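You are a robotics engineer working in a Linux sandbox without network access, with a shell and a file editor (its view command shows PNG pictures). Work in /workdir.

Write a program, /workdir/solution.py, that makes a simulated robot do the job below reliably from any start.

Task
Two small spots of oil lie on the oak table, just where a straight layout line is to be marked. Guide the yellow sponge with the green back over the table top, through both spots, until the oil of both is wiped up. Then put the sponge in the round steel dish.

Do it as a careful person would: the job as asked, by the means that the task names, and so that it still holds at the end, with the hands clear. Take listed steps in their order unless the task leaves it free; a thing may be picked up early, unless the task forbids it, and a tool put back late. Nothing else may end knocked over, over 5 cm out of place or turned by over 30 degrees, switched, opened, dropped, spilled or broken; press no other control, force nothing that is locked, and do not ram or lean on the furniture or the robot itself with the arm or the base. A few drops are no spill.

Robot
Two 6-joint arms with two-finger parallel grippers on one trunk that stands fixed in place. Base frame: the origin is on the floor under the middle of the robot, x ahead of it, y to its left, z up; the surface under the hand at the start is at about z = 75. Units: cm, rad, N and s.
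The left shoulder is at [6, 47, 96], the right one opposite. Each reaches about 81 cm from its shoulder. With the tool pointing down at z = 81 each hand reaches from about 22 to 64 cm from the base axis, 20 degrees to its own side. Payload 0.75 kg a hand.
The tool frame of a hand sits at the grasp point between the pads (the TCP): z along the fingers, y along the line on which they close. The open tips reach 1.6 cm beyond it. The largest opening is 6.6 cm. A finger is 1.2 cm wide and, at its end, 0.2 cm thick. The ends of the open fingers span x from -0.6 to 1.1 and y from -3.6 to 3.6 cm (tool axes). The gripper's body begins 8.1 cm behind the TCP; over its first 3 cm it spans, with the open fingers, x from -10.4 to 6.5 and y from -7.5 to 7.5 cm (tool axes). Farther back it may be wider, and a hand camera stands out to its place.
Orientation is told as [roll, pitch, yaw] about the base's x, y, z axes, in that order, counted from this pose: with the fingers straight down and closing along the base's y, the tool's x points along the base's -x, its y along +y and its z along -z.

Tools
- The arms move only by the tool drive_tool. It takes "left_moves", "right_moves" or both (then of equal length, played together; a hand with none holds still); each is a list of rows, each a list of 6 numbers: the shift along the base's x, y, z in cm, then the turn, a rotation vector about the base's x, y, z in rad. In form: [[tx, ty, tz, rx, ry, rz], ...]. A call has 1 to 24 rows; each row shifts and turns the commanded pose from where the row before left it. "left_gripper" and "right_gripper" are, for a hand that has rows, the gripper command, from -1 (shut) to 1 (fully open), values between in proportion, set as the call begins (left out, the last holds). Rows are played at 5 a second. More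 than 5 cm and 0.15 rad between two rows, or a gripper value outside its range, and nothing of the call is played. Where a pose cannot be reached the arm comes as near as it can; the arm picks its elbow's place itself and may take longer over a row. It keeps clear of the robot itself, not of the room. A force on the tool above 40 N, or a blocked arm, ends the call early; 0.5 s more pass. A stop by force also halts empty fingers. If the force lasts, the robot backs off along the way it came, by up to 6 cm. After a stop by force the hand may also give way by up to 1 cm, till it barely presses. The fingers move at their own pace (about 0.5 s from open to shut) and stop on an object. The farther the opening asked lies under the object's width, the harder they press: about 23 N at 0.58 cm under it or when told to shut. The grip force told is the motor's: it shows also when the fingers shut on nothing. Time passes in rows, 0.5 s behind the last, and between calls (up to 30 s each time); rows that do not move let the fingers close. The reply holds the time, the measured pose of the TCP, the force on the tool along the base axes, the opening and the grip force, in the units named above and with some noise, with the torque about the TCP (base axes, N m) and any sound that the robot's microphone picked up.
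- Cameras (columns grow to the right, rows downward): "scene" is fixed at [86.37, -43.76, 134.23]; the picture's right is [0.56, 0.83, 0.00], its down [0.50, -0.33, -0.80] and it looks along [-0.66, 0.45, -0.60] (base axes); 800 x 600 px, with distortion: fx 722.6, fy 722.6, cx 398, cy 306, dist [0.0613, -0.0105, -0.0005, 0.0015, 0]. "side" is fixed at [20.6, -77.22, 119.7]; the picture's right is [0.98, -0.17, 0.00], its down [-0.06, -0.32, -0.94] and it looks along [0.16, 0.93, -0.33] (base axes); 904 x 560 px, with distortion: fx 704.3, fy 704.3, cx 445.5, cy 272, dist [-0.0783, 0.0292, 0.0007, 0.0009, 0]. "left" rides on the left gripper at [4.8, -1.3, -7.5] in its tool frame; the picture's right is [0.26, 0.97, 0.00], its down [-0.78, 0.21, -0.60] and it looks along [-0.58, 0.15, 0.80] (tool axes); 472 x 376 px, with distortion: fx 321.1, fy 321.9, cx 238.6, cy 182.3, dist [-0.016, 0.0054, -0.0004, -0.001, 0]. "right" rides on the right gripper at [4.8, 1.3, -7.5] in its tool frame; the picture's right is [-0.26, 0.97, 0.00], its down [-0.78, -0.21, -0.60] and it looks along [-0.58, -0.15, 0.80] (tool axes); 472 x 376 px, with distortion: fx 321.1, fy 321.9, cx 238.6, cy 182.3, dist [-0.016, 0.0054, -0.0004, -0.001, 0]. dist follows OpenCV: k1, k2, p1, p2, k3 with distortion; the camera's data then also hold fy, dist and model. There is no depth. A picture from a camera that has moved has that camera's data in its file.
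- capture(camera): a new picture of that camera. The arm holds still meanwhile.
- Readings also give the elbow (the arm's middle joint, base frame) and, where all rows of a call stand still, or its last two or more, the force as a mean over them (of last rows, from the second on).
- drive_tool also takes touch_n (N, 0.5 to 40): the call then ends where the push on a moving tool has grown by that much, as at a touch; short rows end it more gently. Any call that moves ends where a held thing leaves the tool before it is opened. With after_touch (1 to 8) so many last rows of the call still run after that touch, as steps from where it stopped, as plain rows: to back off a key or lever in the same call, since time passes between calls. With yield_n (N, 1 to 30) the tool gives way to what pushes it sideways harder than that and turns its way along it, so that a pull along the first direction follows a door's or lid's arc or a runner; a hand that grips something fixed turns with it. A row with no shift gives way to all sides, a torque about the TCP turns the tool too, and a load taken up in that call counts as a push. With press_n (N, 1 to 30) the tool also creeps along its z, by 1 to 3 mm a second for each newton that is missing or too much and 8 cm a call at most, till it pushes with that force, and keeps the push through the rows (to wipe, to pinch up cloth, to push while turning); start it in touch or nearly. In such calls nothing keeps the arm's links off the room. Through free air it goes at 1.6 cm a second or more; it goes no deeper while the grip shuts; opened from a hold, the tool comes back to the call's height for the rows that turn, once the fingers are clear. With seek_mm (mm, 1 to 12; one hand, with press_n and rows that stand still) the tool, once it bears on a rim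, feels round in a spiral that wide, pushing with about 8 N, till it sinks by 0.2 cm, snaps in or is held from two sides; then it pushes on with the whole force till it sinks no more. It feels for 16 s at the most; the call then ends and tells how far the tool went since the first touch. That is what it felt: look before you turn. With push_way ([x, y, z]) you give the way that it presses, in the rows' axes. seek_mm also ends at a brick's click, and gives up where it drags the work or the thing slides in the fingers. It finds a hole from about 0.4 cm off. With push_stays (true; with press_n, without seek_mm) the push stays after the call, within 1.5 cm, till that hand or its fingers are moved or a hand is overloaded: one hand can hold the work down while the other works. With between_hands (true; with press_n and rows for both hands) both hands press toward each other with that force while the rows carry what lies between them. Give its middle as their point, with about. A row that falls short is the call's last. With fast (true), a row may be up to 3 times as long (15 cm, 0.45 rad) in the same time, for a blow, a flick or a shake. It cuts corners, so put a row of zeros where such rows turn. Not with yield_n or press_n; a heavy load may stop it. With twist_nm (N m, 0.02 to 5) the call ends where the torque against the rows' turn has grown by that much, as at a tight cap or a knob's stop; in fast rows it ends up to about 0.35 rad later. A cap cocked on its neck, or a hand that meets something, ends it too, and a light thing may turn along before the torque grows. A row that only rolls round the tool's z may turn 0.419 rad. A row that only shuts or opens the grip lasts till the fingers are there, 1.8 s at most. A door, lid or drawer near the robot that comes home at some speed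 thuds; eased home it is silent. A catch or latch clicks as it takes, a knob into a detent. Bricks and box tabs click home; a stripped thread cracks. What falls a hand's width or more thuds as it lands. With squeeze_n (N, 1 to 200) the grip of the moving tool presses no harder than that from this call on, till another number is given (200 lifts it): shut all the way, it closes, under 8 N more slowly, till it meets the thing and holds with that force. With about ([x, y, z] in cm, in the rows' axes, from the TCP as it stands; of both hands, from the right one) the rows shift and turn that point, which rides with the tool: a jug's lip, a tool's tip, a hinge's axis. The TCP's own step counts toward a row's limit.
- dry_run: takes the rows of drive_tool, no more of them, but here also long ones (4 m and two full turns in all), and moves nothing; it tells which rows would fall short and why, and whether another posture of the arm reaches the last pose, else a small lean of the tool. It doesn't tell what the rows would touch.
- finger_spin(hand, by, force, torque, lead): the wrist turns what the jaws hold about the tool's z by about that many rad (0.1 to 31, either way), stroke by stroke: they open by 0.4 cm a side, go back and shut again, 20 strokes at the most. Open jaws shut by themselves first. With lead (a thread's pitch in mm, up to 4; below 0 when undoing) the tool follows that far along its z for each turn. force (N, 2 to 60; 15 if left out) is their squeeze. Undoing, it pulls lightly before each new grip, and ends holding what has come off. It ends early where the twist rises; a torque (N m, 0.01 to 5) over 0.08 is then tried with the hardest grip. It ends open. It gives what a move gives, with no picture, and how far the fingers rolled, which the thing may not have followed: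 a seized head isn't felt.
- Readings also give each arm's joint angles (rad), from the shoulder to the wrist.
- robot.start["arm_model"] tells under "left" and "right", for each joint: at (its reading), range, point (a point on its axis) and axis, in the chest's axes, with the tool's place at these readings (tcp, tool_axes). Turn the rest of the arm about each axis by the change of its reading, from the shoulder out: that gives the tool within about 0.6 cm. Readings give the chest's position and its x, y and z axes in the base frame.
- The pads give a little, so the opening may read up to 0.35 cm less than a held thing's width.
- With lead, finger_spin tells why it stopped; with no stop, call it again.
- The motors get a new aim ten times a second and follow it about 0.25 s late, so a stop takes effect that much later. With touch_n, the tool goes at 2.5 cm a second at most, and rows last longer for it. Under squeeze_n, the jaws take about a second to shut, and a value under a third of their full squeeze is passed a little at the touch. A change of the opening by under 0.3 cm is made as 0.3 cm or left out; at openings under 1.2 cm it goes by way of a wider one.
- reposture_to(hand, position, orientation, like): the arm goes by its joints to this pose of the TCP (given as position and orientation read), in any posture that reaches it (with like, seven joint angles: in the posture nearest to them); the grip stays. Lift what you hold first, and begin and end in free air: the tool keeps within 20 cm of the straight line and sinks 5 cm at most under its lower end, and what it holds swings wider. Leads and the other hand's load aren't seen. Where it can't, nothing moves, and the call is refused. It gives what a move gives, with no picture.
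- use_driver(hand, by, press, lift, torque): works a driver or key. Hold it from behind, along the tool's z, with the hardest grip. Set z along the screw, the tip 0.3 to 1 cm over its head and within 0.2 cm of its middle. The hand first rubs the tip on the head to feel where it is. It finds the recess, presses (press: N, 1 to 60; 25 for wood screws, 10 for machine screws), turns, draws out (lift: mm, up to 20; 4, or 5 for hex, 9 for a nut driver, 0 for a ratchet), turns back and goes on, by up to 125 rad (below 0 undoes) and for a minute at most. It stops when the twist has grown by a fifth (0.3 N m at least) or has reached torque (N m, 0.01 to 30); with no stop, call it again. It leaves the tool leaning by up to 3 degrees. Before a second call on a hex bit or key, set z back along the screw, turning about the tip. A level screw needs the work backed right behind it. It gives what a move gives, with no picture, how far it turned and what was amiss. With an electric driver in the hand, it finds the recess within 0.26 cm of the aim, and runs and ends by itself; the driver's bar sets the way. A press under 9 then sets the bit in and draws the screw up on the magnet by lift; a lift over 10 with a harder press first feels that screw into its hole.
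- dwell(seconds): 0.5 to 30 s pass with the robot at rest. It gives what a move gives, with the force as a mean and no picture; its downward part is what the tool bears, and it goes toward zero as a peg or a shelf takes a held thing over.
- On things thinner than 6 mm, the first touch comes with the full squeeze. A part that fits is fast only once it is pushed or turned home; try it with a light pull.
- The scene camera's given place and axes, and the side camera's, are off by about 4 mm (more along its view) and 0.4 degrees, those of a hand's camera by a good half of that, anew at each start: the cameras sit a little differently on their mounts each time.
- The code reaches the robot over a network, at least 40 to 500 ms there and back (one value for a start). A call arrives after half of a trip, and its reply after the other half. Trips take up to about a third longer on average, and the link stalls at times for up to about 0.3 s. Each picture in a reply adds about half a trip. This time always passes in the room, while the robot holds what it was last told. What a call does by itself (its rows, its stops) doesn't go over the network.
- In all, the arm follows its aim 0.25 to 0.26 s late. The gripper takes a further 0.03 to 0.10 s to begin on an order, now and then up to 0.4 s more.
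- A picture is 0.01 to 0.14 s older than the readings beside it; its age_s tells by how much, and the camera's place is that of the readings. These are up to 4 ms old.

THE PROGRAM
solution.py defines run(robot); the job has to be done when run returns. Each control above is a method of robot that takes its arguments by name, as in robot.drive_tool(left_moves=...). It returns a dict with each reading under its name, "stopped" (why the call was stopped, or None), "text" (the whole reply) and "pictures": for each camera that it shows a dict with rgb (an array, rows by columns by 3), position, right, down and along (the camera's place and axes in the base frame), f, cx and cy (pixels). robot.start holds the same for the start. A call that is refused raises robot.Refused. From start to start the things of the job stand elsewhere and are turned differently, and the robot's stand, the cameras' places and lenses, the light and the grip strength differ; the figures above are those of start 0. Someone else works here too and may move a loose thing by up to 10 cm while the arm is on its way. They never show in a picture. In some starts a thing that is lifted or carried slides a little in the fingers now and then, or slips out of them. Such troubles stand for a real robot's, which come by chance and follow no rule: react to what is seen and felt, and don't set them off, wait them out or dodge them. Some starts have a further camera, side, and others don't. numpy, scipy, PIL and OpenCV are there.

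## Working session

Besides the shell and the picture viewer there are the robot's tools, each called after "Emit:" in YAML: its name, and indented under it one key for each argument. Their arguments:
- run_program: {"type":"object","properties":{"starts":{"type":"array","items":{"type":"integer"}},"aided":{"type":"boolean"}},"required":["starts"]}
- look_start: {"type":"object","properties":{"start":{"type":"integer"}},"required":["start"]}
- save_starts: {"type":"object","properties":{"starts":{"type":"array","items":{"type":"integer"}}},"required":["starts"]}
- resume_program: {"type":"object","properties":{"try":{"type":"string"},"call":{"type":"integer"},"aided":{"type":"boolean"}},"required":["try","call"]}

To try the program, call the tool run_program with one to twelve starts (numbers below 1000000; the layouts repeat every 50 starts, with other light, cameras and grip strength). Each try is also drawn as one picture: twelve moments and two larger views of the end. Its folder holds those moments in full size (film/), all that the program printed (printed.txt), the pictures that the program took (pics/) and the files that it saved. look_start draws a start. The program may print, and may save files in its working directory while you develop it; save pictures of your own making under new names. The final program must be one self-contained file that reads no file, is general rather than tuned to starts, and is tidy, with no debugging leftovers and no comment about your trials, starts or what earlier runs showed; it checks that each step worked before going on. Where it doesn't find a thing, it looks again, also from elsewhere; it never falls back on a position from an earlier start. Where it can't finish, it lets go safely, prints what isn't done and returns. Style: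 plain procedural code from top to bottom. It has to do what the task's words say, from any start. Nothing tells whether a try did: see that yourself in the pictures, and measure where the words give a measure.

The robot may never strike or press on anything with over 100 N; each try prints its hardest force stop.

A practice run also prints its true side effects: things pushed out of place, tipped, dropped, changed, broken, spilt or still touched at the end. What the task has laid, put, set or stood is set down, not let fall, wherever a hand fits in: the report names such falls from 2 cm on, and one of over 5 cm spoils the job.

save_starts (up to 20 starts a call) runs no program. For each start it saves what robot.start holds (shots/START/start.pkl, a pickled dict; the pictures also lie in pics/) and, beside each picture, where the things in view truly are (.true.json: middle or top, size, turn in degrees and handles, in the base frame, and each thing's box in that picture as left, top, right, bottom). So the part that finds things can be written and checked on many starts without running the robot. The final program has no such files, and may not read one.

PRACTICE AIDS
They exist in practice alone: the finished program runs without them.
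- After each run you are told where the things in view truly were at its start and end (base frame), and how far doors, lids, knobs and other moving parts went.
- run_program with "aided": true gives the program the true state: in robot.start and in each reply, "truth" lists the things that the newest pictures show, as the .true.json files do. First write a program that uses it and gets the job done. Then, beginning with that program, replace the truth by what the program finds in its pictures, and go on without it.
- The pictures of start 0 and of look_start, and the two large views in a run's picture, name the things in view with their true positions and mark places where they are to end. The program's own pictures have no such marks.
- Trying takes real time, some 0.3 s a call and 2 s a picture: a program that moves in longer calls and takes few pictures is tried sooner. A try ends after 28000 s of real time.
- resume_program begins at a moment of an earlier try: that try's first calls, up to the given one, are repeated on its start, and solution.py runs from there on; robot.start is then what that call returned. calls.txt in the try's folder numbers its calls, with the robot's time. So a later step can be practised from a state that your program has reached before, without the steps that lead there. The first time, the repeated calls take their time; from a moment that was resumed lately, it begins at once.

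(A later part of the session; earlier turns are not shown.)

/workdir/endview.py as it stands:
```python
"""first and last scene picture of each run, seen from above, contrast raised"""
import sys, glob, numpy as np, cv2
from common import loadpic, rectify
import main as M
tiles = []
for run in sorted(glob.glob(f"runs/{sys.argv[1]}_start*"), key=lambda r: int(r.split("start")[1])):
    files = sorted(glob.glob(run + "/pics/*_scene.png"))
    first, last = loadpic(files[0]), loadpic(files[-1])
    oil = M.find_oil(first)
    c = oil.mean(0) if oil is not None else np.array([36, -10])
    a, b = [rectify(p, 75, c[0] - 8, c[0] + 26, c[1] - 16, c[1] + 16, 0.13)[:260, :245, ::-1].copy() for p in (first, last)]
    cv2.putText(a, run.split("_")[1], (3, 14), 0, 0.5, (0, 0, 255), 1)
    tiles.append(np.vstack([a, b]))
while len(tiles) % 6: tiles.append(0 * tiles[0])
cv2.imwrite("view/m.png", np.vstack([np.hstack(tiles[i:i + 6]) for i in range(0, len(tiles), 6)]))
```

Emit:
run_program:
  starts: [1001,1053,1107,1162,1214,1268,1321,1375,1429,1482,1535,1588]

```text
start 1001: the program ran to its end; ended at 161 s after 109 calls; force stops 0; side effects: none; picture: runs/034_start1001/film.png
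truly, at the start (base frame, cm): sponge middle [38.5, 13.2, 76.6]; parts dish top [50.7, -11.2, 76.4], turned 98.0 degrees; steel parts dish middle [50.7, -11.2, 77.1], turned 98.0 degrees; hex key middle [49.5, 24.0, 75.2], turned -86.0 degrees; green practice cube middle [49.3, 34.7, 76.8], turned -88.0 degrees; blue practice cube middle [49.3, 38.5, 76.8], turned -90.0 degrees; black practice cube middle [53.1, 38.5, 76.8], turned -89.0 degrees; cube tray middle [51.2, 38.5, 75.8], turned -90.0 degrees; red practice cube middle [49.3, 42.3, 76.8], turned -92.0 degrees; yellow practice cube middle [53.1, 42.3, 76.8], turned -91.0 degrees
truly, at the end (base frame, cm): sponge middle [51.4, -10.7, 78.0]; parts dish top [50.7, -11.2, 76.4], turned 98.0 degrees; red practice cube middle [49.3, 42.3, 76.8], turned -92.0 degrees; blue practice cube middle [49.3, 38.5, 76.8], turned -90.0 degrees; green practice cube middle [49.3, 34.7, 76.8], turned -88.0 degrees; yellow practice cube middle [53.1, 42.3, 76.8], turned -91.0 degrees; cube tray middle [51.2, 38.5, 75.8], turned -90.0 degrees; black practice cube middle [53.1, 38.5, 76.8], turned -89.0 degrees; thumb screw middle [52.5, 49.8, 76.4], turned -90.0 degrees; thumb screw middle [52.5, 53.4, 76.4], turned -90.0 degrees; thumb screw middle [52.5, 57.0, 76.4], turned -90.0 degrees; hex key middle [49.5, 24.0, 75.2], turned -86.0 degrees; turntable disc middle [44.5, -76.0, 82.2], turned to 0.0 degrees (shut 0.0, open 360.0); yellow box stop release knob middle [68.5, 39.7, 87.4], turned to -0.0 degrees (shut 0.0, open 40.0); yellow box stop button middle [68.5, 39.7, 86.2], slid to -0.0 (shut 0.0, open 0.5); yellow stop box middle [68.5, 40.4, 82.3], turned -90.0 degrees
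truly, parts that move: yellow box stop release knob turns from 0 (shut) to 40 (open) degrees: -0 at the start, -0 to -0 on the way, -0 at the end; yellow box stop button slides from 0 (shut) to 5 (open) mm: -0 at the start, -0 to -0 on the way, -0 at the end; turntable disc turns from 0 (shut) to 360 (open) degrees: 0 at the start, 0 to 0 on the way, 0 at the end
Done.
sponge [38.9 14.2 78.2] left y-1.3 t0.00 s46 STOP(23s stopped in row 3 (left hand): the held t w3.7) oh4.1 grasp [-0.3 -1. ] slide6.7 LETGO True | sponge [30.7  5.1 78.2] right y2.1 t0.40 s54 STOP(69s stopped in row 4 (right hand): the held  w3.9) STOP(70s stopped in row 2 (right hand): the held  w3.7) STOP(71s stopped in row 1 (right hand): the held  w3.5) oh4.8 grasp [-0.  -1.3] oh3.9 oil0 oh3.8 oil0 film0.011 oh3.9 slide5.4 LETGO True | sponge [ 51.8 -10.   79.6] flat

start 1053: the program ran to its end; ended at 222 s after 115 calls; force stops 0; side effects: none; picture: runs/034_start1053/film.png
truly, at the start (base frame, cm): sponge middle [46.0, 11.7, 76.6]; parts dish top [52.0, -10.0, 76.4], turned -90.0 degrees; hex key middle [49.5, 24.0, 75.2], turned -86.0 degrees; steel parts dish middle [52.0, -10.0, 77.1], turned -90.0 degrees; green practice cube middle [49.3, 34.7, 76.8], turned -88.0 degrees; blue practice cube middle [49.3, 38.5, 76.8], turned -90.0 degrees; cube tray middle [51.2, 38.5, 75.8], turned -90.0 degrees; black practice cube middle [53.1, 38.5, 76.8], turned -89.0 degrees; red practice cube middle [49.3, 42.3, 76.8], turned -92.0 degrees; yellow practice cube middle [53.1, 42.3, 76.8], turned -91.0 degrees
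truly, at the end (base frame, cm): sponge middle [52.5, -10.3, 78.0]; parts dish top [52.0, -10.4, 76.4], turned -94.0 degrees; turntable power switch middle [30.2, -65.0, 82.3], turned to 0.0 degrees (shut 0.0, open 60.0); red practice cube middle [49.3, 42.3, 76.8], turned -92.0 degrees; blue practice cube middle [49.3, 38.5, 76.8], turned -90.0 degrees; green practice cube middle [49.3, 34.7, 76.8], turned -88.0 degrees; turntable mode switch middle [30.2, -70.5, 82.3], turned to 0.0 degrees (shut 0.0, open 60.0); yellow practice cube middle [53.1, 42.3, 76.8], turned -91.0 degrees; cube tray middle [51.2, 38.5, 75.8], turned -90.0 degrees; black practice cube middle [53.1, 38.5, 76.8], turned -89.0 degrees; thumb screw middle [52.5, 49.8, 76.4], turned -90.0 degrees; turntable speed switch middle [30.2, -76.0, 82.3], turned to 0.0 degrees (shut 0.0, open 60.0); hex key middle [49.5, 24.0, 75.2], turned -86.0 degrees; turntable disc middle [44.5, -76.0, 82.2], turned to 0.0 degrees (shut 0.0, open 360.0); turntable reset button middle [30.2, -81.5, 81.7], slid to -0.0 (shut 0.0, open 0.3)
truly, parts that move: turntable power switch turns from 0 (shut) to 60 (open) degrees: 0 at the start, 0 to 0 on the way, 0 at the end; turntable mode switch turns from 0 (shut) to 60 (open) degrees: 0 at the start, 0 to 0 on the way, 0 at the end; turntable speed switch turns from 0 (shut) to 60 (open) degrees: 0 at the start, 0 to 0 on the way, 0 at the end; turntable disc turns from 0 (shut) to 360 (open) degrees: 0 at the start, 0 to 0 on the way, 0 at the end; turntable reset button slides from 0 (shut) to 3 (open) mm: -0 at the start, -0 to -0 on the way, -0 at the end
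Done.
sponge [46.1 12.5 78.2] left y-1.1 t0.00 s53 oh4.4 grasp [-0.1 -1. ] slide6.4 LETGO True | sponge [30.3  5.8 78.2] right y2.1 t0.40 s54 oh4.4 grasp [-0.3 -0.8] oh3.3 oil0 oh3.4 oil0 film0.027 oh3.4 oil0 film0.009 oh3.5 slide5.3 LETGO True | sponge [52.4 -9.4 79.6] flat

start 1107: the program ran to its end; ended at 202 s after 115 calls; force stops 0; side effects: none; picture: runs/034_start1107/film.png
truly, at the start (base frame, cm): sponge middle [45.0, 3.8, 76.6]; parts dish top [51.5, -23.3, 76.4], turned 92.0 degrees; steel parts dish middle [51.5, -23.3, 77.1], turned 92.0 degrees; turntable power switch middle [30.2, -70.0, 82.3], turned to 0.0 degrees (shut 0.0, open 60.0); hex key middle [49.5, 19.0, 75.2], turned -86.0 degrees; turntable mode switch middle [30.2, -75.5, 82.3], turned to 0.0 degrees (shut 0.0, open 60.0); green practice cube middle [49.3, 29.7, 76.8], turned -88.0 degrees
truly, at the end (base frame, cm): sponge middle [51.6, -22.4, 78.0]; parts dish top [51.4, -23.3, 76.4], turned 93.0 degrees; turntable power switch middle [30.2, -70.0, 82.3], turned to 0.0 degrees (shut 0.0, open 60.0); red practice cube middle [49.3, 37.3, 76.8], turned -92.0 degrees; blue practice cube middle [49.3, 33.5, 76.8], turned -90.0 degrees; thumb screw middle [52.5, 44.8, 76.4], turned -90.0 degrees; thumb screw middle [52.5, 48.4, 76.4], turned -90.0 degrees; yellow practice cube middle [53.1, 37.3, 76.8], turned -91.0 degrees; green practice cube middle [49.3, 29.7, 76.8], turned -88.0 degrees; thumb screw middle [52.5, 52.0, 76.4], turned -90.0 degrees; cube tray middle [51.2, 33.5, 75.8], turned -90.0 degrees; black practice cube middle [53.1, 33.5, 76.8], turned -89.0 degrees; turntable mode switch middle [30.2, -75.5, 82.3], turned to 0.0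 degrees (shut 0.0, open 60.0); steel parts dish middle [51.4, -23.3, 77.1], turned 93.0 degrees; turntable speed switch middle [30.2, -81.0, 82.3], turned to 0.0 degrees (shut 0.0, open 60.0); hex key middle [49.5, 19.0, 75.2], turned -86.0 degrees
truly, parts that move: turntable power switch turns from 0 (shut) to 60 (open) degrees: 0 at the start, 0 to 0 on the way, 0 at the end; turntable mode switch turns from 0 (shut) to 60 (open) degrees: 0 at the start, 0 to 0 on the way, 0 at the end; yellow box stop release knob turns from 0 (shut) to 40 (open) degrees: -0 at the start, -0 to -0 on the way, -0 at the end; turntable speed switch turns from 0 (shut) to 60 (open) degrees: 0 at the start, 0 to 0 on the way, 0 at the end; yellow box stop button slides from 0 (shut) to 5 (open) mm: -0 at the start, -0 to -0 on the way, -0 at the end; turntable disc turns from 0 (shut) to 360 (open) degrees: 0 at the start, 0 to 0 on the way, 0 at the end
Done.
sponge [45.1  4.3 78.2] left y-1.1 t0.35 s51 oh4.6 grasp [-0.3 -0.8] slide6.9 LETGO True | sponge [30.7 -1.3 78.2] right y2.0 t0.40 s48 oh5.0 grasp [ 0.1 -0.7] oh4.1 oil0 oh4.1 oil0 film0.024 oh4.1 oil0 film0.009 oh4.1 slide5.6 LETGO True | sponge [ 51.6 -21.8  79.6] flat

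start 1162: the program ran to its end; ended at 182 s after 110 calls; force stops 0; side effects: none; picture: runs/034_start1162/film.png
truly, at the start (base frame, cm): sponge middle [45.5, 4.6, 76.6]; parts dish top [57.0, -10.0, 76.4], turned -90.0 degrees; hex key middle [54.5, 24.0, 75.2], turned -86.0 degrees; green practice cube middle [54.3, 34.7, 76.8], turned -88.0 degrees; steel parts dish middle [57.0, -10.0, 77.1], turned -90.0 degrees; blue practice cube middle [54.3, 38.5, 76.8], turned -90.0 degrees; cube tray middle [56.2, 38.5, 75.8], turned -90.0 degrees; black practice cube middle [58.1, 38.5, 76.8], turned -89.0 degrees; red practice cube middle [54.3, 42.3, 76.8], turned -92.0 degrees
truly, at the end (base frame, cm): sponge middle [57.2, -9.7, 78.0]; parts dish top [56.8, -10.1, 76.4], turned -90.0 degrees; turntable power switch middle [35.2, -65.0, 82.3], turned to 0.0 degrees (shut 0.0, open 60.0); turntable mode switch middle [35.2, -70.5, 82.3], turned to 0.0 degrees (shut 0.0, open 60.0); red practice cube middle [54.3, 42.3, 76.8], turned -92.0 degrees; blue practice cube middle [54.3, 38.5, 76.8], turned -90.0 degrees; green practice cube middle [54.3, 34.7, 76.8], turned -88.0 degrees; cube tray middle [56.2, 38.5, 75.8], turned -90.0 degrees; black practice cube middle [58.1, 38.5, 76.8], turned -89.0 degrees; turntable speed switch middle [35.2, -76.0, 82.3], turned to 0.0 degrees (shut 0.0, open 60.0); hex key middle [54.5, 24.0, 75.2], turned -86.0 degrees; turntable disc middle [49.5, -76.0, 82.2], turned to 0.0 degrees (shut 0.0, open 360.0); turntable reset button middle [35.2, -81.5, 81.7], slid to -0.0 (shut 0.0, open 0.3)
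truly, parts that move: turntable power switch turns from 0 (shut) to 60 (open) degrees: 0 at the start, 0 to 0 on the way, 0 at the end; turntable mode switch turns from 0 (shut) to 60 (open) degrees: 0 at the start, 0 to 0 on the way, 0 at the end; turntable speed switch turns from 0 (shut) to 60 (open) degrees: 0 at the start, 0 to 0 on the way, 0 at the end; turntable disc turns from 0 (shut) to 360 (open) degrees: 0 at the start, 0 to 0 on the way, 0 at the end; turntable reset button slides from 0 (shut) to 3 (open) mm: -0 at the start, -0 to -0 on the way, -0 at the end; yellow box stop release knob turns from 0 (shut) to 40 (open) degrees: -0 at the start, -0 to -0 on the way, -0 at the end; yellow box stop button slides from 0 (shut) to 5 (open) mm: -0 at the start, -0 to -0 on the way, -0 at the end
Done.
sponge [45.8  4.9 78.2] left y-0.2 t0.35 s53 STOP(27s stopped in row 3 (left hand): the held t w3.8) oh4.2 grasp [-0.1 -0.6] slide6.9 LETGO True | sponge [33.   2.2 78.2] right y2.1 t0.40 s52 STOP(82s stopped in row 2 (right hand): the held  w3.1) oh5.9 grasp [-1.   0.8] oh5.0 oil0 oh5.1 oil0 film0.012 oh5.1 slide5.1 LETGO True | sponge [57.5 -9.4 79.6] flat

start 1214: the program ran to its end; ended at 180 s after 108 calls; force stops 0; side effects: none; picture: runs/034_start1214/film.png
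truly, at the start (base frame, cm): sponge middle [32.7, 12.4, 76.6]; parts dish top [51.2, -3.1, 76.4], turned 85.0 degrees; steel parts dish middle [51.2, -3.1, 77.1], turned 85.0 degrees; hex key middle [49.5, 29.0, 75.2], turned -86.0 degrees
truly, at the end (base frame, cm): sponge middle [51.5, -3.1, 78.0]; parts dish top [51.1, -3.4, 76.4], turned 82.0 degrees; turntable power switch middle [30.2, -60.0, 82.3], turned to 0.0 degrees (shut 0.0, open 60.0); blue practice cube middle [49.3, 43.5, 76.8], turned -90.0 degrees; red practice cube middle [49.3, 47.3, 76.8], turned -92.0 degrees; green practice cube middle [49.3, 39.7, 76.8], turned -88.0 degrees; cube tray middle [51.2, 43.5, 75.8], turned -90.0 degrees; black practice cube middle [53.1, 43.5, 76.8], turned -89.0 degrees; yellow practice cube middle [53.1, 47.3, 76.8], turned -91.0 degrees; thumb screw middle [52.5, 54.8, 76.4], turned -90.0 degrees; hex key middle [49.5, 29.0, 75.2], turned -86.0 degrees; turntable disc middle [44.5, -71.0, 82.2], turned to 0.0 degrees (shut 0.0, open 360.0)
truly, parts that move: turntable power switch turns from 0 (shut) to 60 (open) degrees: 0 at the start, 0 to 0 on the way, 0 at the end; turntable disc turns from 0 (shut) to 360 (open) degrees: 0 at the start, 0 to 0 on the way, 0 at the end
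Done.
sponge [33.5 12.1 78.2] left y-2.2 t0.00 s44 oh4.5 grasp [-0.8  1. ] STOP(31s stopped in row 7 (left hand): the held t w3.8) slide6.2 LETGO True | sponge [29.8  9.9 78.2] right y1.9 t0.40 s56 oh6.2 grasp [-0.6 -0.3] oh5.4 oil0 oh5.4 oil0 film0.012 oh5.6 slide5.3 LETGO True | sponge [52.1 -3.4 79.6] flat

start 1268: the program ran to its end; ended at 167 s after 104 calls; force stops 0; side effects: none; picture: runs/034_start1268/film.png
truly, at the start (base frame, cm): sponge middle [51.4, 10.0, 76.6]; parts dish top [57.0, -10.0, 76.4], turned -90.0 degrees; hex key middle [54.5, 24.0, 75.2], turned -86.0 degrees; steel parts dish middle [57.0, -10.0, 77.1], turned -90.0 degrees; green practice cube middle [54.3, 34.7, 76.8], turned -88.0 degrees; blue practice cube middle [54.3, 38.5, 76.8], turned -90.0 degrees; cube tray middle [56.2, 38.5, 75.8], turned -90.0 degrees; black practice cube middle [58.1, 38.5, 76.8], turned -89.0 degrees
truly, at the end (base frame, cm): sponge middle [57.7, -9.6, 78.0]; parts dish top [57.0, -10.0, 76.4], turned -90.0 degrees; turntable power switch middle [35.2, -65.0, 82.3], turned to 0.0 degrees (shut 0.0, open 60.0); turntable mode switch middle [35.2, -70.5, 82.3], turned to 0.0 degrees (shut 0.0, open 60.0); red practice cube middle [54.3, 42.3, 76.8], turned -92.0 degrees; blue practice cube middle [54.3, 38.5, 76.8], turned -90.0 degrees; green practice cube middle [54.3, 34.7, 76.8], turned -88.0 degrees; turntable speed switch middle [35.2, -76.0, 82.3], turned to 0.0 degrees (shut 0.0, open 60.0); cube tray middle [56.2, 38.5, 75.8], turned -90.0 degrees; yellow practice cube middle [58.1, 42.3, 76.8], turned -91.0 degrees; black practice cube middle [58.1, 38.5, 76.8], turned -89.0 degrees; hex key middle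 [54.5, 24.0, 75.2], turned -86.0 degrees; turntable disc middle [49.5, -76.0, 82.2], turned to 0.0 degrees (shut 0.0, open 360.0); turntable reset button middle [35.2, -81.5, 81.7], slid to -0.0 (shut 0.0, open 0.3)
truly, parts that move: turntable power switch turns from 0 (shut) to 60 (open) degrees: 0 at the start, 0 to 0 on the way, 0 at the end; turntable mode switch turns from 0 (shut) to 60 (open) degrees: 0 at the start, 0 to 0 on the way, 0 at the end; turntable speed switch turns from 0 (shut) to 60 (open) degrees: 0 at the start, 0 to 0 on the way, 0 at the end; turntable disc turns from 0 (shut) to 360 (open) degrees: 0 at the start, 0 to 0 on the way, 0 at the end; turntable reset button slides from 0 (shut) to 3 (open) mm: -0 at the start, -0 to -0 on the way, -0 at the end
Done.
sponge [51.   9.8 78.2] left y0.4 t0.35 s56 oh5.0 grasp [0.6 1.2] slide6.4 LETGO True | sponge [31.5  1.3 78.2] right y2.1 t0.40 s51 oh5.3 grasp [0.4 0.8] oh4.2 oil0 oh4.1 oil0 film0.010 oh4.2 slide5.3 LETGO True | sponge [57.4 -9.9 79.6] flat

start 1321: the program ran to its end; ended at 121 s after 78 calls; force stops 0; side effects: none; picture: runs/034_start1321/film.png
truly, at the start (base frame, cm): sponge middle [37.7, 7.1, 76.6]; parts dish top [50.8, -7.8, 76.4], turned 2.0 degrees; hex key middle [49.5, 24.0, 75.2], turned -86.0 degrees; steel parts dish middle [50.8, -7.8, 77.1], turned 2.0 degrees; green practice cube middle [49.3, 34.7, 76.8], turned -88.0 degrees; blue practice cube middle [49.3, 38.5, 76.8], turned -90.0 degrees; cube tray middle [51.2, 38.5, 75.8], turned -90.0 degrees; black practice cube middle [53.1, 38.5, 76.8], turned -89.0 degrees; red practice cube middle [49.3, 42.3, 76.8], turned -92.0 degrees; yellow practice cube middle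 [53.1, 42.3, 76.8], turned -91.0 degrees
truly, at the end (base frame, cm): sponge middle [51.3, -7.3, 78.0]; parts dish top [50.8, -7.9, 76.4], turned 1.0 degrees; turntable power switch middle [30.2, -65.0, 82.3], turned to 0.0 degrees (shut 0.0, open 60.0); red practice cube middle [49.3, 42.3, 76.8], turned -92.0 degrees; blue practice cube middle [49.3, 38.5, 76.8], turned -90.0 degrees; green practice cube middle [49.3, 34.7, 76.8], turned -88.0 degrees; turntable mode switch middle [30.2, -70.5, 82.3], turned to 0.0 degrees (shut 0.0, open 60.0); yellow practice cube middle [53.1, 42.3, 76.8], turned -91.0 degrees; cube tray middle [51.2, 38.5, 75.8], turned -90.0 degrees; black practice cube middle [53.1, 38.5, 76.8], turned -89.0 degrees; thumb screw middle [52.5, 49.8, 76.4], turned -90.0 degrees; thumb screw middle [52.5, 53.4, 76.4], turned -90.0 degrees; thumb screw middle [52.5, 57.0, 76.4], turned -90.0 degrees; hex key middle [49.5, 24.0, 75.2], turned -86.0 degrees; turntable speed switch middle [30.2, -76.0, 82.3], turned to 0.0 degrees (shut 0.0, open 60.0); yellow box stop release knob middle [68.5, 39.7, 87.4], turned to -0.0 degrees (shut 0.0, open 40.0)
truly, parts that move: yellow box stop release knob turns from 0 (shut) to 40 (open) degrees: -0 at the start, -0 to -0 on the way, -0 at the end; yellow box stop button slides from 0 (shut) to 5 (open) mm: -0 at the start, -0 to -0 on the way, -0 at the end; turntable power switch turns from 0 (shut) to 60 (open) degrees: 0 at the start, 0 to 0 on the way, 0 at the end; turntable mode switch turns from 0 (shut) to 60 (open) degrees: 0 at the start, 0 to 0 on the way, 0 at the end; turntable speed switch turns from 0 (shut) to 60 (open) degrees: 0 at the start, 0 to 0 on the way, 0 at the end; turntable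 disc turns from 0 (shut) to 360 (open) degrees: 0 at the start, 0 to 0 on the way, 0 at the end
Done.
sponge [37.8  7.4 78.2] right y1.4 t0.40 s56 STOP(26s stopped in row 2 (right hand): the held  w3.6) oh4.6 grasp [-0.4  0.8] oh3.4 oil0 oh3.3 oil0 film0.017 oh3.4 slide5.8 slide1.6 LETGO True | sponge [51.3 -7.  79.6] flat

start 1375: the program ran to its end; ended at 196 s after 107 calls; force stops 0; side effects: none; picture: runs/034_start1375/film.png
truly, at the start (base frame, cm): sponge middle [42.5, 19.7, 76.6]; parts dish top [49.7, -11.8, 76.4], turned -88.0 degrees; hex key middle [49.5, 24.0, 75.2], turned -86.0 degrees; steel parts dish middle [49.7, -11.8, 77.1], turned -88.0 degrees; green practice cube middle [49.3, 34.7, 76.8], turned -88.0 degrees; blue practice cube middle [49.3, 38.5, 76.8], turned -90.0 degrees; black practice cube middle [53.1, 38.5, 76.8], turned -89.0 degrees; cube tray middle [51.2, 38.5, 75.8], turned -90.0 degrees; red practice cube middle [49.3, 42.3, 76.8], turned -92.0 degrees
truly, at the end (base frame, cm): sponge middle [49.5, -11.6, 78.0]; parts dish top [49.6, -11.8, 76.4], turned -87.0 degrees; turntable power switch middle [30.2, -65.0, 82.3], turned to 0.0 degrees (shut 0.0, open 60.0); red practice cube middle [49.3, 42.3, 76.8], turned -92.0 degrees; blue practice cube middle [49.3, 38.5, 76.8], turned -90.0 degrees; green practice cube middle [49.3, 34.7, 76.8], turned -88.0 degrees; yellow practice cube middle [53.1, 42.3, 76.8], turned -91.0 degrees; cube tray middle [51.2, 38.5, 75.8], turned -90.0 degrees; black practice cube middle [53.1, 38.5, 76.8], turned -89.0 degrees; thumb screw middle [52.5, 49.8, 76.4], turned -90.0 degrees; thumb screw middle [52.5, 53.4, 76.4], turned -90.0 degrees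; thumb screw middle [52.5, 57.0, 76.4], turned -90.0 degrees; hex key middle [49.5, 24.0, 75.2], turned -86.0 degrees; turntable disc middle [44.5, -76.0, 82.2], turned to 0.0 degrees (shut 0.0, open 360.0); yellow box stop release knob middle [68.5, 39.7, 87.4], turned to -0.0 degrees (shut 0.0, open 40.0); yellow box stop button middle [68.5, 39.7, 86.2], slid to -0.0 (shut 0.0, open 0.5)
truly, parts that move: yellow box stop release knob turns from 0 (shut) to 40 (open) degrees: -0 at the start, -0 to -0 on the way, -0 at the end; yellow box stop button slides from 0 (shut) to 5 (open) mm: -0 at the start, -0 to -0 on the way, -0 at the end; turntable power switch turns from 0 (shut) to 60 (open) degrees: 0 at the start, 0 to 0 on the way, 0 at the end; turntable disc turns from 0 (shut) to 360 (open) degrees: 0 at the start, 0 to 0 on the way, 0 at the end
Done.
sponge [42.1 19.5 78.2] left y-1.4 t0.00 s45 STOP(31s stopped in row 4 (left hand): the held t w3.8) oh4.3 grasp [ 0.2 -0.8] slide6.5 LETGO True | sponge [31.   3.9 78.2] right y2.1 t0.40 s53 oh4.9 grasp [ 0.7 -0.3] oh3.6 oil0 oh4.0 oil0 film0.010 oh4.1 slide5.3 LETGO True | sponge [ 49.1 -11.7  79.6] flat

start 1429: the program ran to its end; ended at 162 s after 78 calls; force stops 0; side effects: none; picture: runs/034_start1429/film.png
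truly, at the start (base frame, cm): sponge middle [38.6, 3.8, 76.6]; parts dish top [51.5, -10.8, 76.4], turned -85.0 degrees; hex key middle [49.5, 24.0, 75.2], turned -86.0 degrees; green practice cube middle [49.3, 34.7, 76.8], turned -88.0 degrees; steel parts dish middle [51.5, -10.8, 77.1], turned -85.0 degrees; blue practice cube middle [49.3, 38.5, 76.8], turned -90.0 degrees; cube tray middle [51.2, 38.5, 75.8], turned -90.0 degrees; black practice cube middle [53.1, 38.5, 76.8], turned -89.0 degrees; red practice cube middle [49.3, 42.3, 76.8], turned -92.0 degrees; yellow practice cube middle [53.1, 42.3, 76.8], turned -91.0 degrees
truly, at the end (base frame, cm): sponge middle [52.2, -10.6, 78.0]; parts dish top [51.5, -10.8, 76.4], turned -85.0 degrees; turntable power switch middle [30.2, -65.0, 82.3], turned to 0.0 degrees (shut 0.0, open 60.0); red practice cube middle [49.3, 42.3, 76.8], turned -92.0 degrees; blue practice cube middle [49.3, 38.5, 76.8], turned -90.0 degrees; green practice cube middle [49.3, 34.7, 76.8], turned -88.0 degrees; turntable mode switch middle [30.2, -70.5, 82.3], turned to 0.0 degrees (shut 0.0, open 60.0); yellow practice cube middle [53.1, 42.3, 76.8], turned -91.0 degrees; cube tray middle [51.2, 38.5, 75.8], turned -90.0 degrees; black practice cube middle [53.1, 38.5, 76.8], turned -89.0 degrees; thumb screw middle [52.5, 49.8, 76.4], turned -90.0 degrees; thumb screw middle [52.5, 53.4, 76.4], turned -90.0 degrees; thumb screw middle [52.5, 57.0, 76.4], turned -90.0 degrees; hex key middle [49.5, 24.0, 75.2], turned -86.0 degrees; turntable disc middle [44.5, -76.0, 82.2], turned to 0.0 degrees (shut 0.0, open 360.0); yellow box stop release knob middle [68.5, 39.7, 87.4], turned to -0.0 degrees (shut 0.0, open 40.0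)
truly, parts that move: yellow box stop release knob turns from 0 (shut) to 40 (open) degrees: -0 at the start, -0 to -0 on the way, -0 at the end; yellow box stop button slides from 0 (shut) to 5 (open) mm: -0 at the start, -0 to -0 on the way, -0 at the end; turntable power switch turns from 0 (shut) to 60 (open) degrees: 0 at the start, 0 to 0 on the way, 0 at the end; turntable mode switch turns from 0 (shut) to 60 (open) degrees: 0 at the start, 0 to 0 on the way, 0 at the end; turntable disc turns from 0 (shut) to 360 (open) degrees: 0 at the start, 0 to 0 on the way, 0 at the end
Done.
sponge [39.   4.  78.2] right y0.0 t0.40 s57 STOP(32s stopped in row 3 (right hand): the held  w3.6) oh4.7 grasp [-0.2 -0.5] oh4.2 oil0 oh4.1 oil0 film0.023 oh4.1 oil0 film0.008 oh4.2 slide5.3 LETGO True | sponge [ 52.5 -10.3  79.6] flat

start 1482: the program ran to its end; ended at 196 s after 109 calls; force stops 0; side effects: none; picture: runs/034_start1482/film.png
truly, at the start (base frame, cm): sponge middle [45.4, 7.2, 76.6]; parts dish top [55.7, -18.1, 76.4], turned 3.0 degrees; hex key middle [54.5, 24.0, 75.2], turned -86.0 degrees; green practice cube middle [54.3, 34.7, 76.8], turned -88.0 degrees; steel parts dish middle [55.7, -18.1, 77.1], turned 3.0 degrees; blue practice cube middle [54.3, 38.5, 76.8], turned -90.0 degrees; cube tray middle [56.2, 38.5, 75.8], turned -90.0 degrees; black practice cube middle [58.1, 38.5, 76.8], turned -89.0 degrees; red practice cube middle [54.3, 42.3, 76.8], turned -92.0 degrees
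truly, at the end (base frame, cm): sponge middle [55.9, -17.5, 78.0]; parts dish top [55.6, -18.1, 76.4], turned 4.0 degrees; turntable power switch middle [35.2, -65.0, 82.3], turned to 0.0 degrees (shut 0.0, open 60.0); turntable mode switch middle [35.2, -70.5, 82.3], turned to 0.0 degrees (shut 0.0, open 60.0); red practice cube middle [54.3, 42.3, 76.8], turned -92.0 degrees; blue practice cube middle [54.3, 38.5, 76.8], turned -90.0 degrees; green practice cube middle [54.3, 34.7, 76.8], turned -88.0 degrees; cube tray middle [56.2, 38.5, 75.8], turned -90.0 degrees; yellow practice cube middle [58.1, 42.3, 76.8], turned -91.0 degrees; black practice cube middle [58.1, 38.5, 76.8], turned -89.0 degrees; thumb screw middle [57.5, 49.8, 76.4], turned -90.0 degrees; turntable speed switch middle [35.2, -76.0, 82.3], turned to 0.0 degrees (shut 0.0, open 60.0); thumb screw middle [57.5, 53.4, 76.4], turned -90.0 degrees; thumb screw middle [57.5, 57.0, 76.4], turned -90.0 degrees; hex key middle [54.5, 24.0, 75.2], turned -86.0 degrees; turntable disc middle [49.5, -76.0, 82.2], turned to 0.0 degrees (shut 0.0, open 360.0)
truly, parts that move: turntable power switch turns from 0 (shut) to 60 (open) degrees: 0 at the start, 0 to 0 on the way, 0 at the end; turntable mode switch turns from 0 (shut) to 60 (open) degrees: 0 at the start, 0 to 0 on the way, 0 at the end; turntable speed switch turns from 0 (shut) to 60 (open) degrees: 0 at the start, 0 to 0 on the way, 0 at the end; turntable disc turns from 0 (shut) to 360 (open) degrees: 0 at the start, 0 to 0 on the way, 0 at the end; turntable reset button slides from 0 (shut) to 3 (open) mm: -0 at the start, -0 to -0 on the way, -0 at the end; yellow box stop release knob turns from 0 (shut) to 40 (open) degrees: -0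 at the start, -0 to -0 on the way, -0 at the end; yellow box stop button slides from 0 (shut) to 5 (open) mm: -0 at the start, -0 to -0 on the way, -0 at the end; laptop power key slides from 0 (shut) to 1 (open) mm: -0 at the start, -0 to -0 on the way, -0 at the end
Done.
sponge [45.6  6.8 78.2] left y-2.1 t0.00 s56 STOP(33s stopped in row 1 (left hand): the held t w3.6) oh5.0 grasp [-0.3  0.4] slide6.4 LETGO True | sponge [31.9  2.1 78.2] right y2.1 t0.40 s52 STOP(90s stopped in row 2 (right hand): the held  w3.7) oh4.8 grasp [-0.3  0.8] oh3.9 oil0 oh3.9 oil0 film0.011 oh3.9 slide5.5 LETGO True | sponge [ 56.  -17.6  79.6] flat

start 1535: the program ran to its end; ended at 160 s after 106 calls; force stops 0; side effects: none; picture: runs/034_start1535/film.png
truly, at the start (base frame, cm): sponge middle [40.5, 15.0, 76.6]; parts dish top [50.5, -3.5, 76.4], turned -97.0 degrees; steel parts dish middle [50.5, -3.5, 77.1], turned -97.0 degrees; hex key middle [49.5, 29.0, 75.2], turned -86.0 degrees
truly, at the end (base frame, cm): sponge middle [50.4, -2.9, 78.0]; parts dish top [50.2, -3.5, 76.4], turned -94.0 degrees; turntable power switch middle [30.2, -60.0, 82.3], turned to 0.0 degrees (shut 0.0, open 60.0); turntable mode switch middle [30.2, -65.5, 82.3], turned to 0.0 degrees (shut 0.0, open 60.0); blue practice cube middle [49.3, 43.5, 76.8], turned -90.0 degrees; green practice cube middle [49.3, 39.7, 76.8], turned -88.0 degrees; turntable speed switch middle [30.2, -71.0, 82.3], turned to 0.0 degrees (shut 0.0, open 60.0); cube tray middle [51.2, 43.5, 75.8], turned -90.0 degrees; black practice cube middle [53.1, 43.5, 76.8], turned -89.0 degrees; turntable disc middle [44.5, -71.0, 82.2], turned to 0.0 degrees (shut 0.0, open 360.0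); hex key middle [49.5, 29.0, 75.2], turned -86.0 degrees; turntable reset button middle [30.2, -76.5, 81.7], slid to -0.0 (shut 0.0, open 0.3); turntable start button middle [30.2, -82.0, 81.7], slid to -0.0 (shut 0.0, open 0.3)
truly, parts that move: yellow box stop release knob turns from 0 (shut) to 40 (open) degrees: -0 at the start, -0 to -0 on the way, -0 at the end; turntable power switch turns from 0 (shut) to 60 (open) degrees: 0 at the start, 0 to 0 on the way, 0 at the end; turntable mode switch turns from 0 (shut) to 60 (open) degrees: 0 at the start, 0 to 0 on the way, 0 at the end; turntable speed switch turns from 0 (shut) to 60 (open) degrees: 0 at the start, 0 to 0 on the way, 0 at the end; turntable disc turns from 0 (shut) to 360 (open) degrees: 0 at the start, 0 to 0 on the way, 0 at the end; turntable reset button slides from 0 (shut) to 3 (open) mm: -0 at the start, -0 to -0 on the way, -0 at the end; turntable start button slides from 0 (shut) to 3 (open) mm: -0 at the start, -0 to -0 on the way, -0 at the end; yellow box stop button slides from 0 (shut) to 5 (open) mm: -0 at the start, -0 to -0 on the way, -0 at the end
Done.
sponge [40.2 14.7 78.2] left y-1.0 t0.00 s47 oh4.4 grasp [ 0.2 -0.3] slide6.5 LETGO True | sponge [30.8  8.3 78.2] right y2.0 t0.40 s56 oh5.3 grasp [0.2 0.1] oh3.8 oil0 oh3.9 oil0 film0.018 oh3.8 slide5.4 LETGO True | sponge [50.2 -3.1 79.6] flat

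start 1588: the program ran to its end; ended at 157 s after 104 calls; force stops 0; side effects: none; picture: runs/034_start1588/film.png
truly, at the start (base frame, cm): sponge middle [33.4, 17.5, 76.6]; parts dish top [44.6, -11.8, 76.4], turned -92.0 degrees; hex key middle [44.5, 24.0, 75.2], turned -86.0 degrees; steel parts dish middle [44.6, -11.8, 77.1], turned -92.0 degrees; green practice cube middle [44.3, 34.7, 76.8], turned -88.0 degrees; blue practice cube middle [44.3, 38.5, 76.8], turned -90.0 degrees; black practice cube middle [48.1, 38.5, 76.8], turned -89.0 degrees; cube tray middle [46.2, 38.5, 75.8], turned -90.0 degrees; red practice cube middle [44.3, 42.3, 76.8], turned -92.0 degrees; yellow practice cube middle [48.1, 42.3, 76.8], turned -91.0 degrees; yellow box stop release knob middle [63.5, 39.7, 87.4], turned to -0.0 degrees (shut 0.0, open 40.0); yellow box stop button middle [63.5, 39.7, 86.2], slid to -0.0 (shut 0.0, open 0.5); yellow stop box middle [63.5, 40.4, 82.3], turned -90.0 degrees
truly, at the end (base frame, cm): sponge middle [45.0, -11.6, 78.0]; parts dish top [44.6, -12.0, 76.4], turned -93.0 degrees; turntable power switch middle [25.2, -65.0, 82.3], turned to 0.0 degrees (shut 0.0, open 60.0); red practice cube middle [44.3, 42.3, 76.8], turned -92.0 degrees; blue practice cube middle [44.3, 38.5, 76.8], turned -90.0 degrees; green practice cube middle [44.3, 34.7, 76.8], turned -88.0 degrees; yellow practice cube middle [48.1, 42.3, 76.8], turned -91.0 degrees; black practice cube middle [48.1, 38.5, 76.8], turned -89.0 degrees; cube tray middle [46.2, 38.5, 75.8], turned -90.0 degrees; thumb screw middle [47.5, 49.8, 76.4], turned -90.0 degrees; thumb screw middle [47.5, 53.4, 76.4], turned -90.0 degrees; thumb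 screw middle [47.5, 57.0, 76.4], turned -90.0 degrees; hex key middle [44.5, 24.0, 75.2], turned -86.0 degrees; yellow box stop release knob middle [63.5, 39.7, 87.4], turned to -0.0 degrees (shut 0.0, open 40.0); yellow box stop button middle [63.5, 39.7, 86.2], slid to -0.0 (shut 0.0, open 0.5); turntable disc middle [39.5, -76.0, 82.2], turned to 0.0 degrees (shut 0.0, open 360.0)
truly, parts that move: yellow box stop release knob turns from 0 (shut) to 40 (open) degrees: -0 at the start, -0 to -0 on the way, -0 at the end; yellow box stop button slides from 0 (shut) to 5 (open) mm: -0 at the start, -0 to -0 on the way, -0 at the end; turntable power switch turns from 0 (shut) to 60 (open) degrees: 0 at the start, 0 to 0 on the way, 0 at the end; turntable disc turns from 0 (shut) to 360 (open) degrees: 0 at the start, 0 to 0 on the way, 0 at the end
Done.
sponge [32.8 18.2 78.2] left y-0.6 t0.00 s39 oh4.3 grasp [ 0.8 -0.9] slide6.5 LETGO True | sponge [31.2  6.  78.2] right y2.1 t0.40 s55 oh5.5 grasp [ 0.3 -0.7] oh3.7 oil0 oh3.7 oil0 film0.012 oh3.8 slide5.3 LETGO True | sponge [ 44.7 -10.8  79.6] flat
```

```bash
cd /workdir; python endview.py 034
```

```text
(no output)
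```

View /workdir/view/m.png

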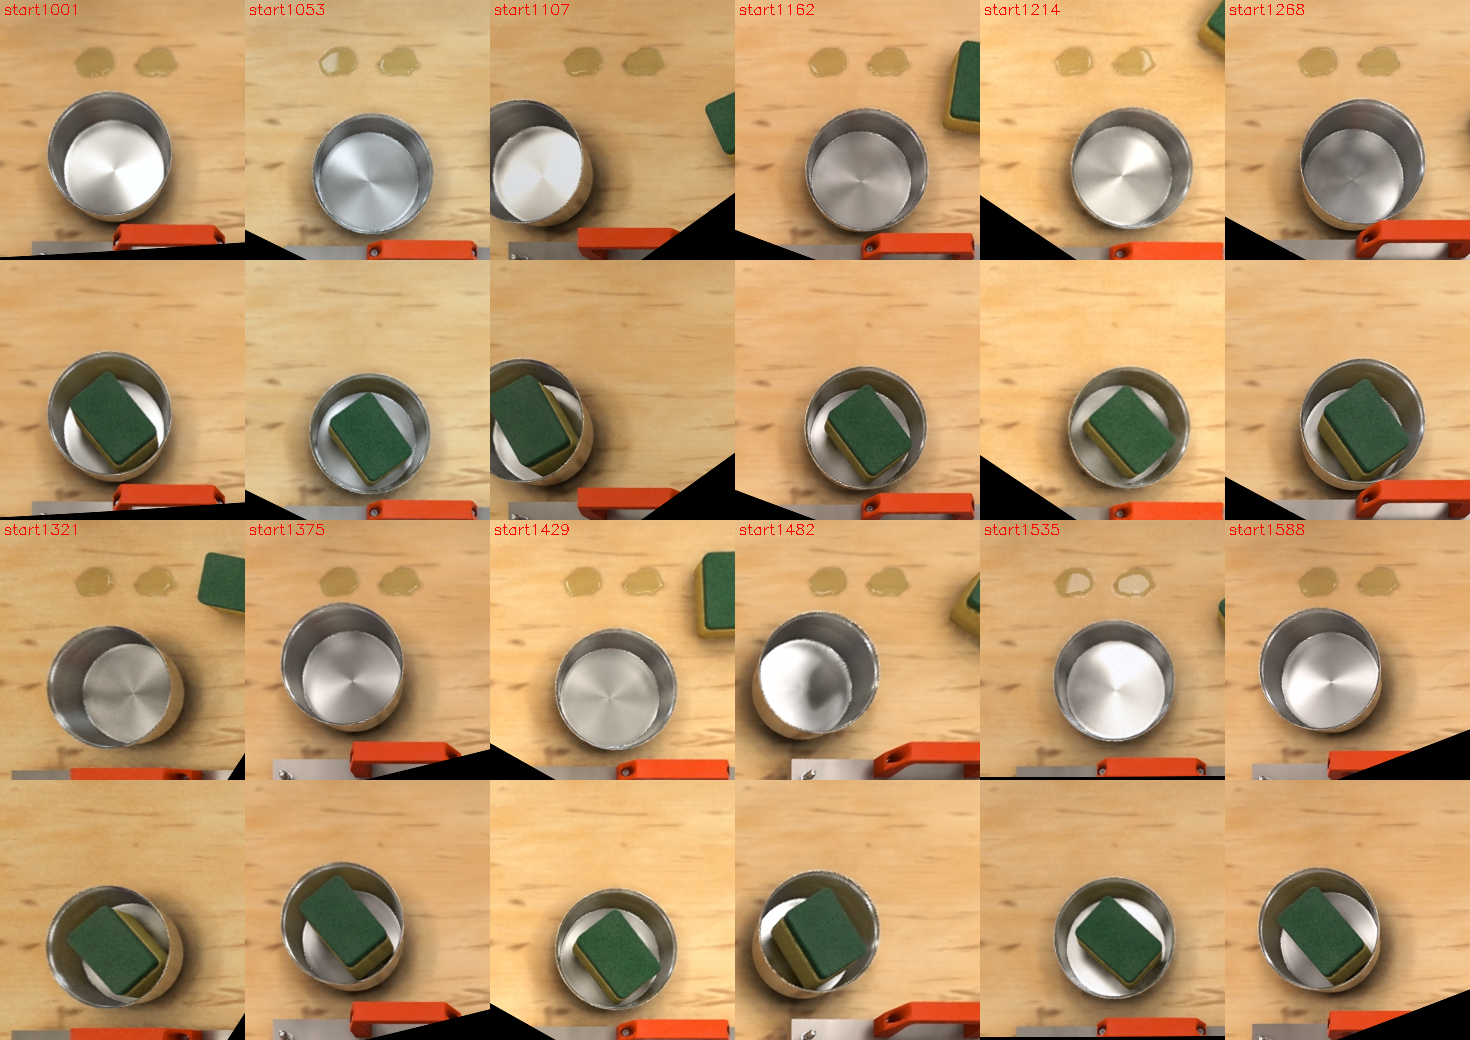

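```bash
cd /workdir; cp main.py main_v5.py; (cat main.py dev.py; echo 'FAULTS = {38.6:"miss",32.7:"miss_side",38.8:"miss",32.2:"miss_side"}'; cat exp7.py) > solution.py
```

```text
(no output)
```

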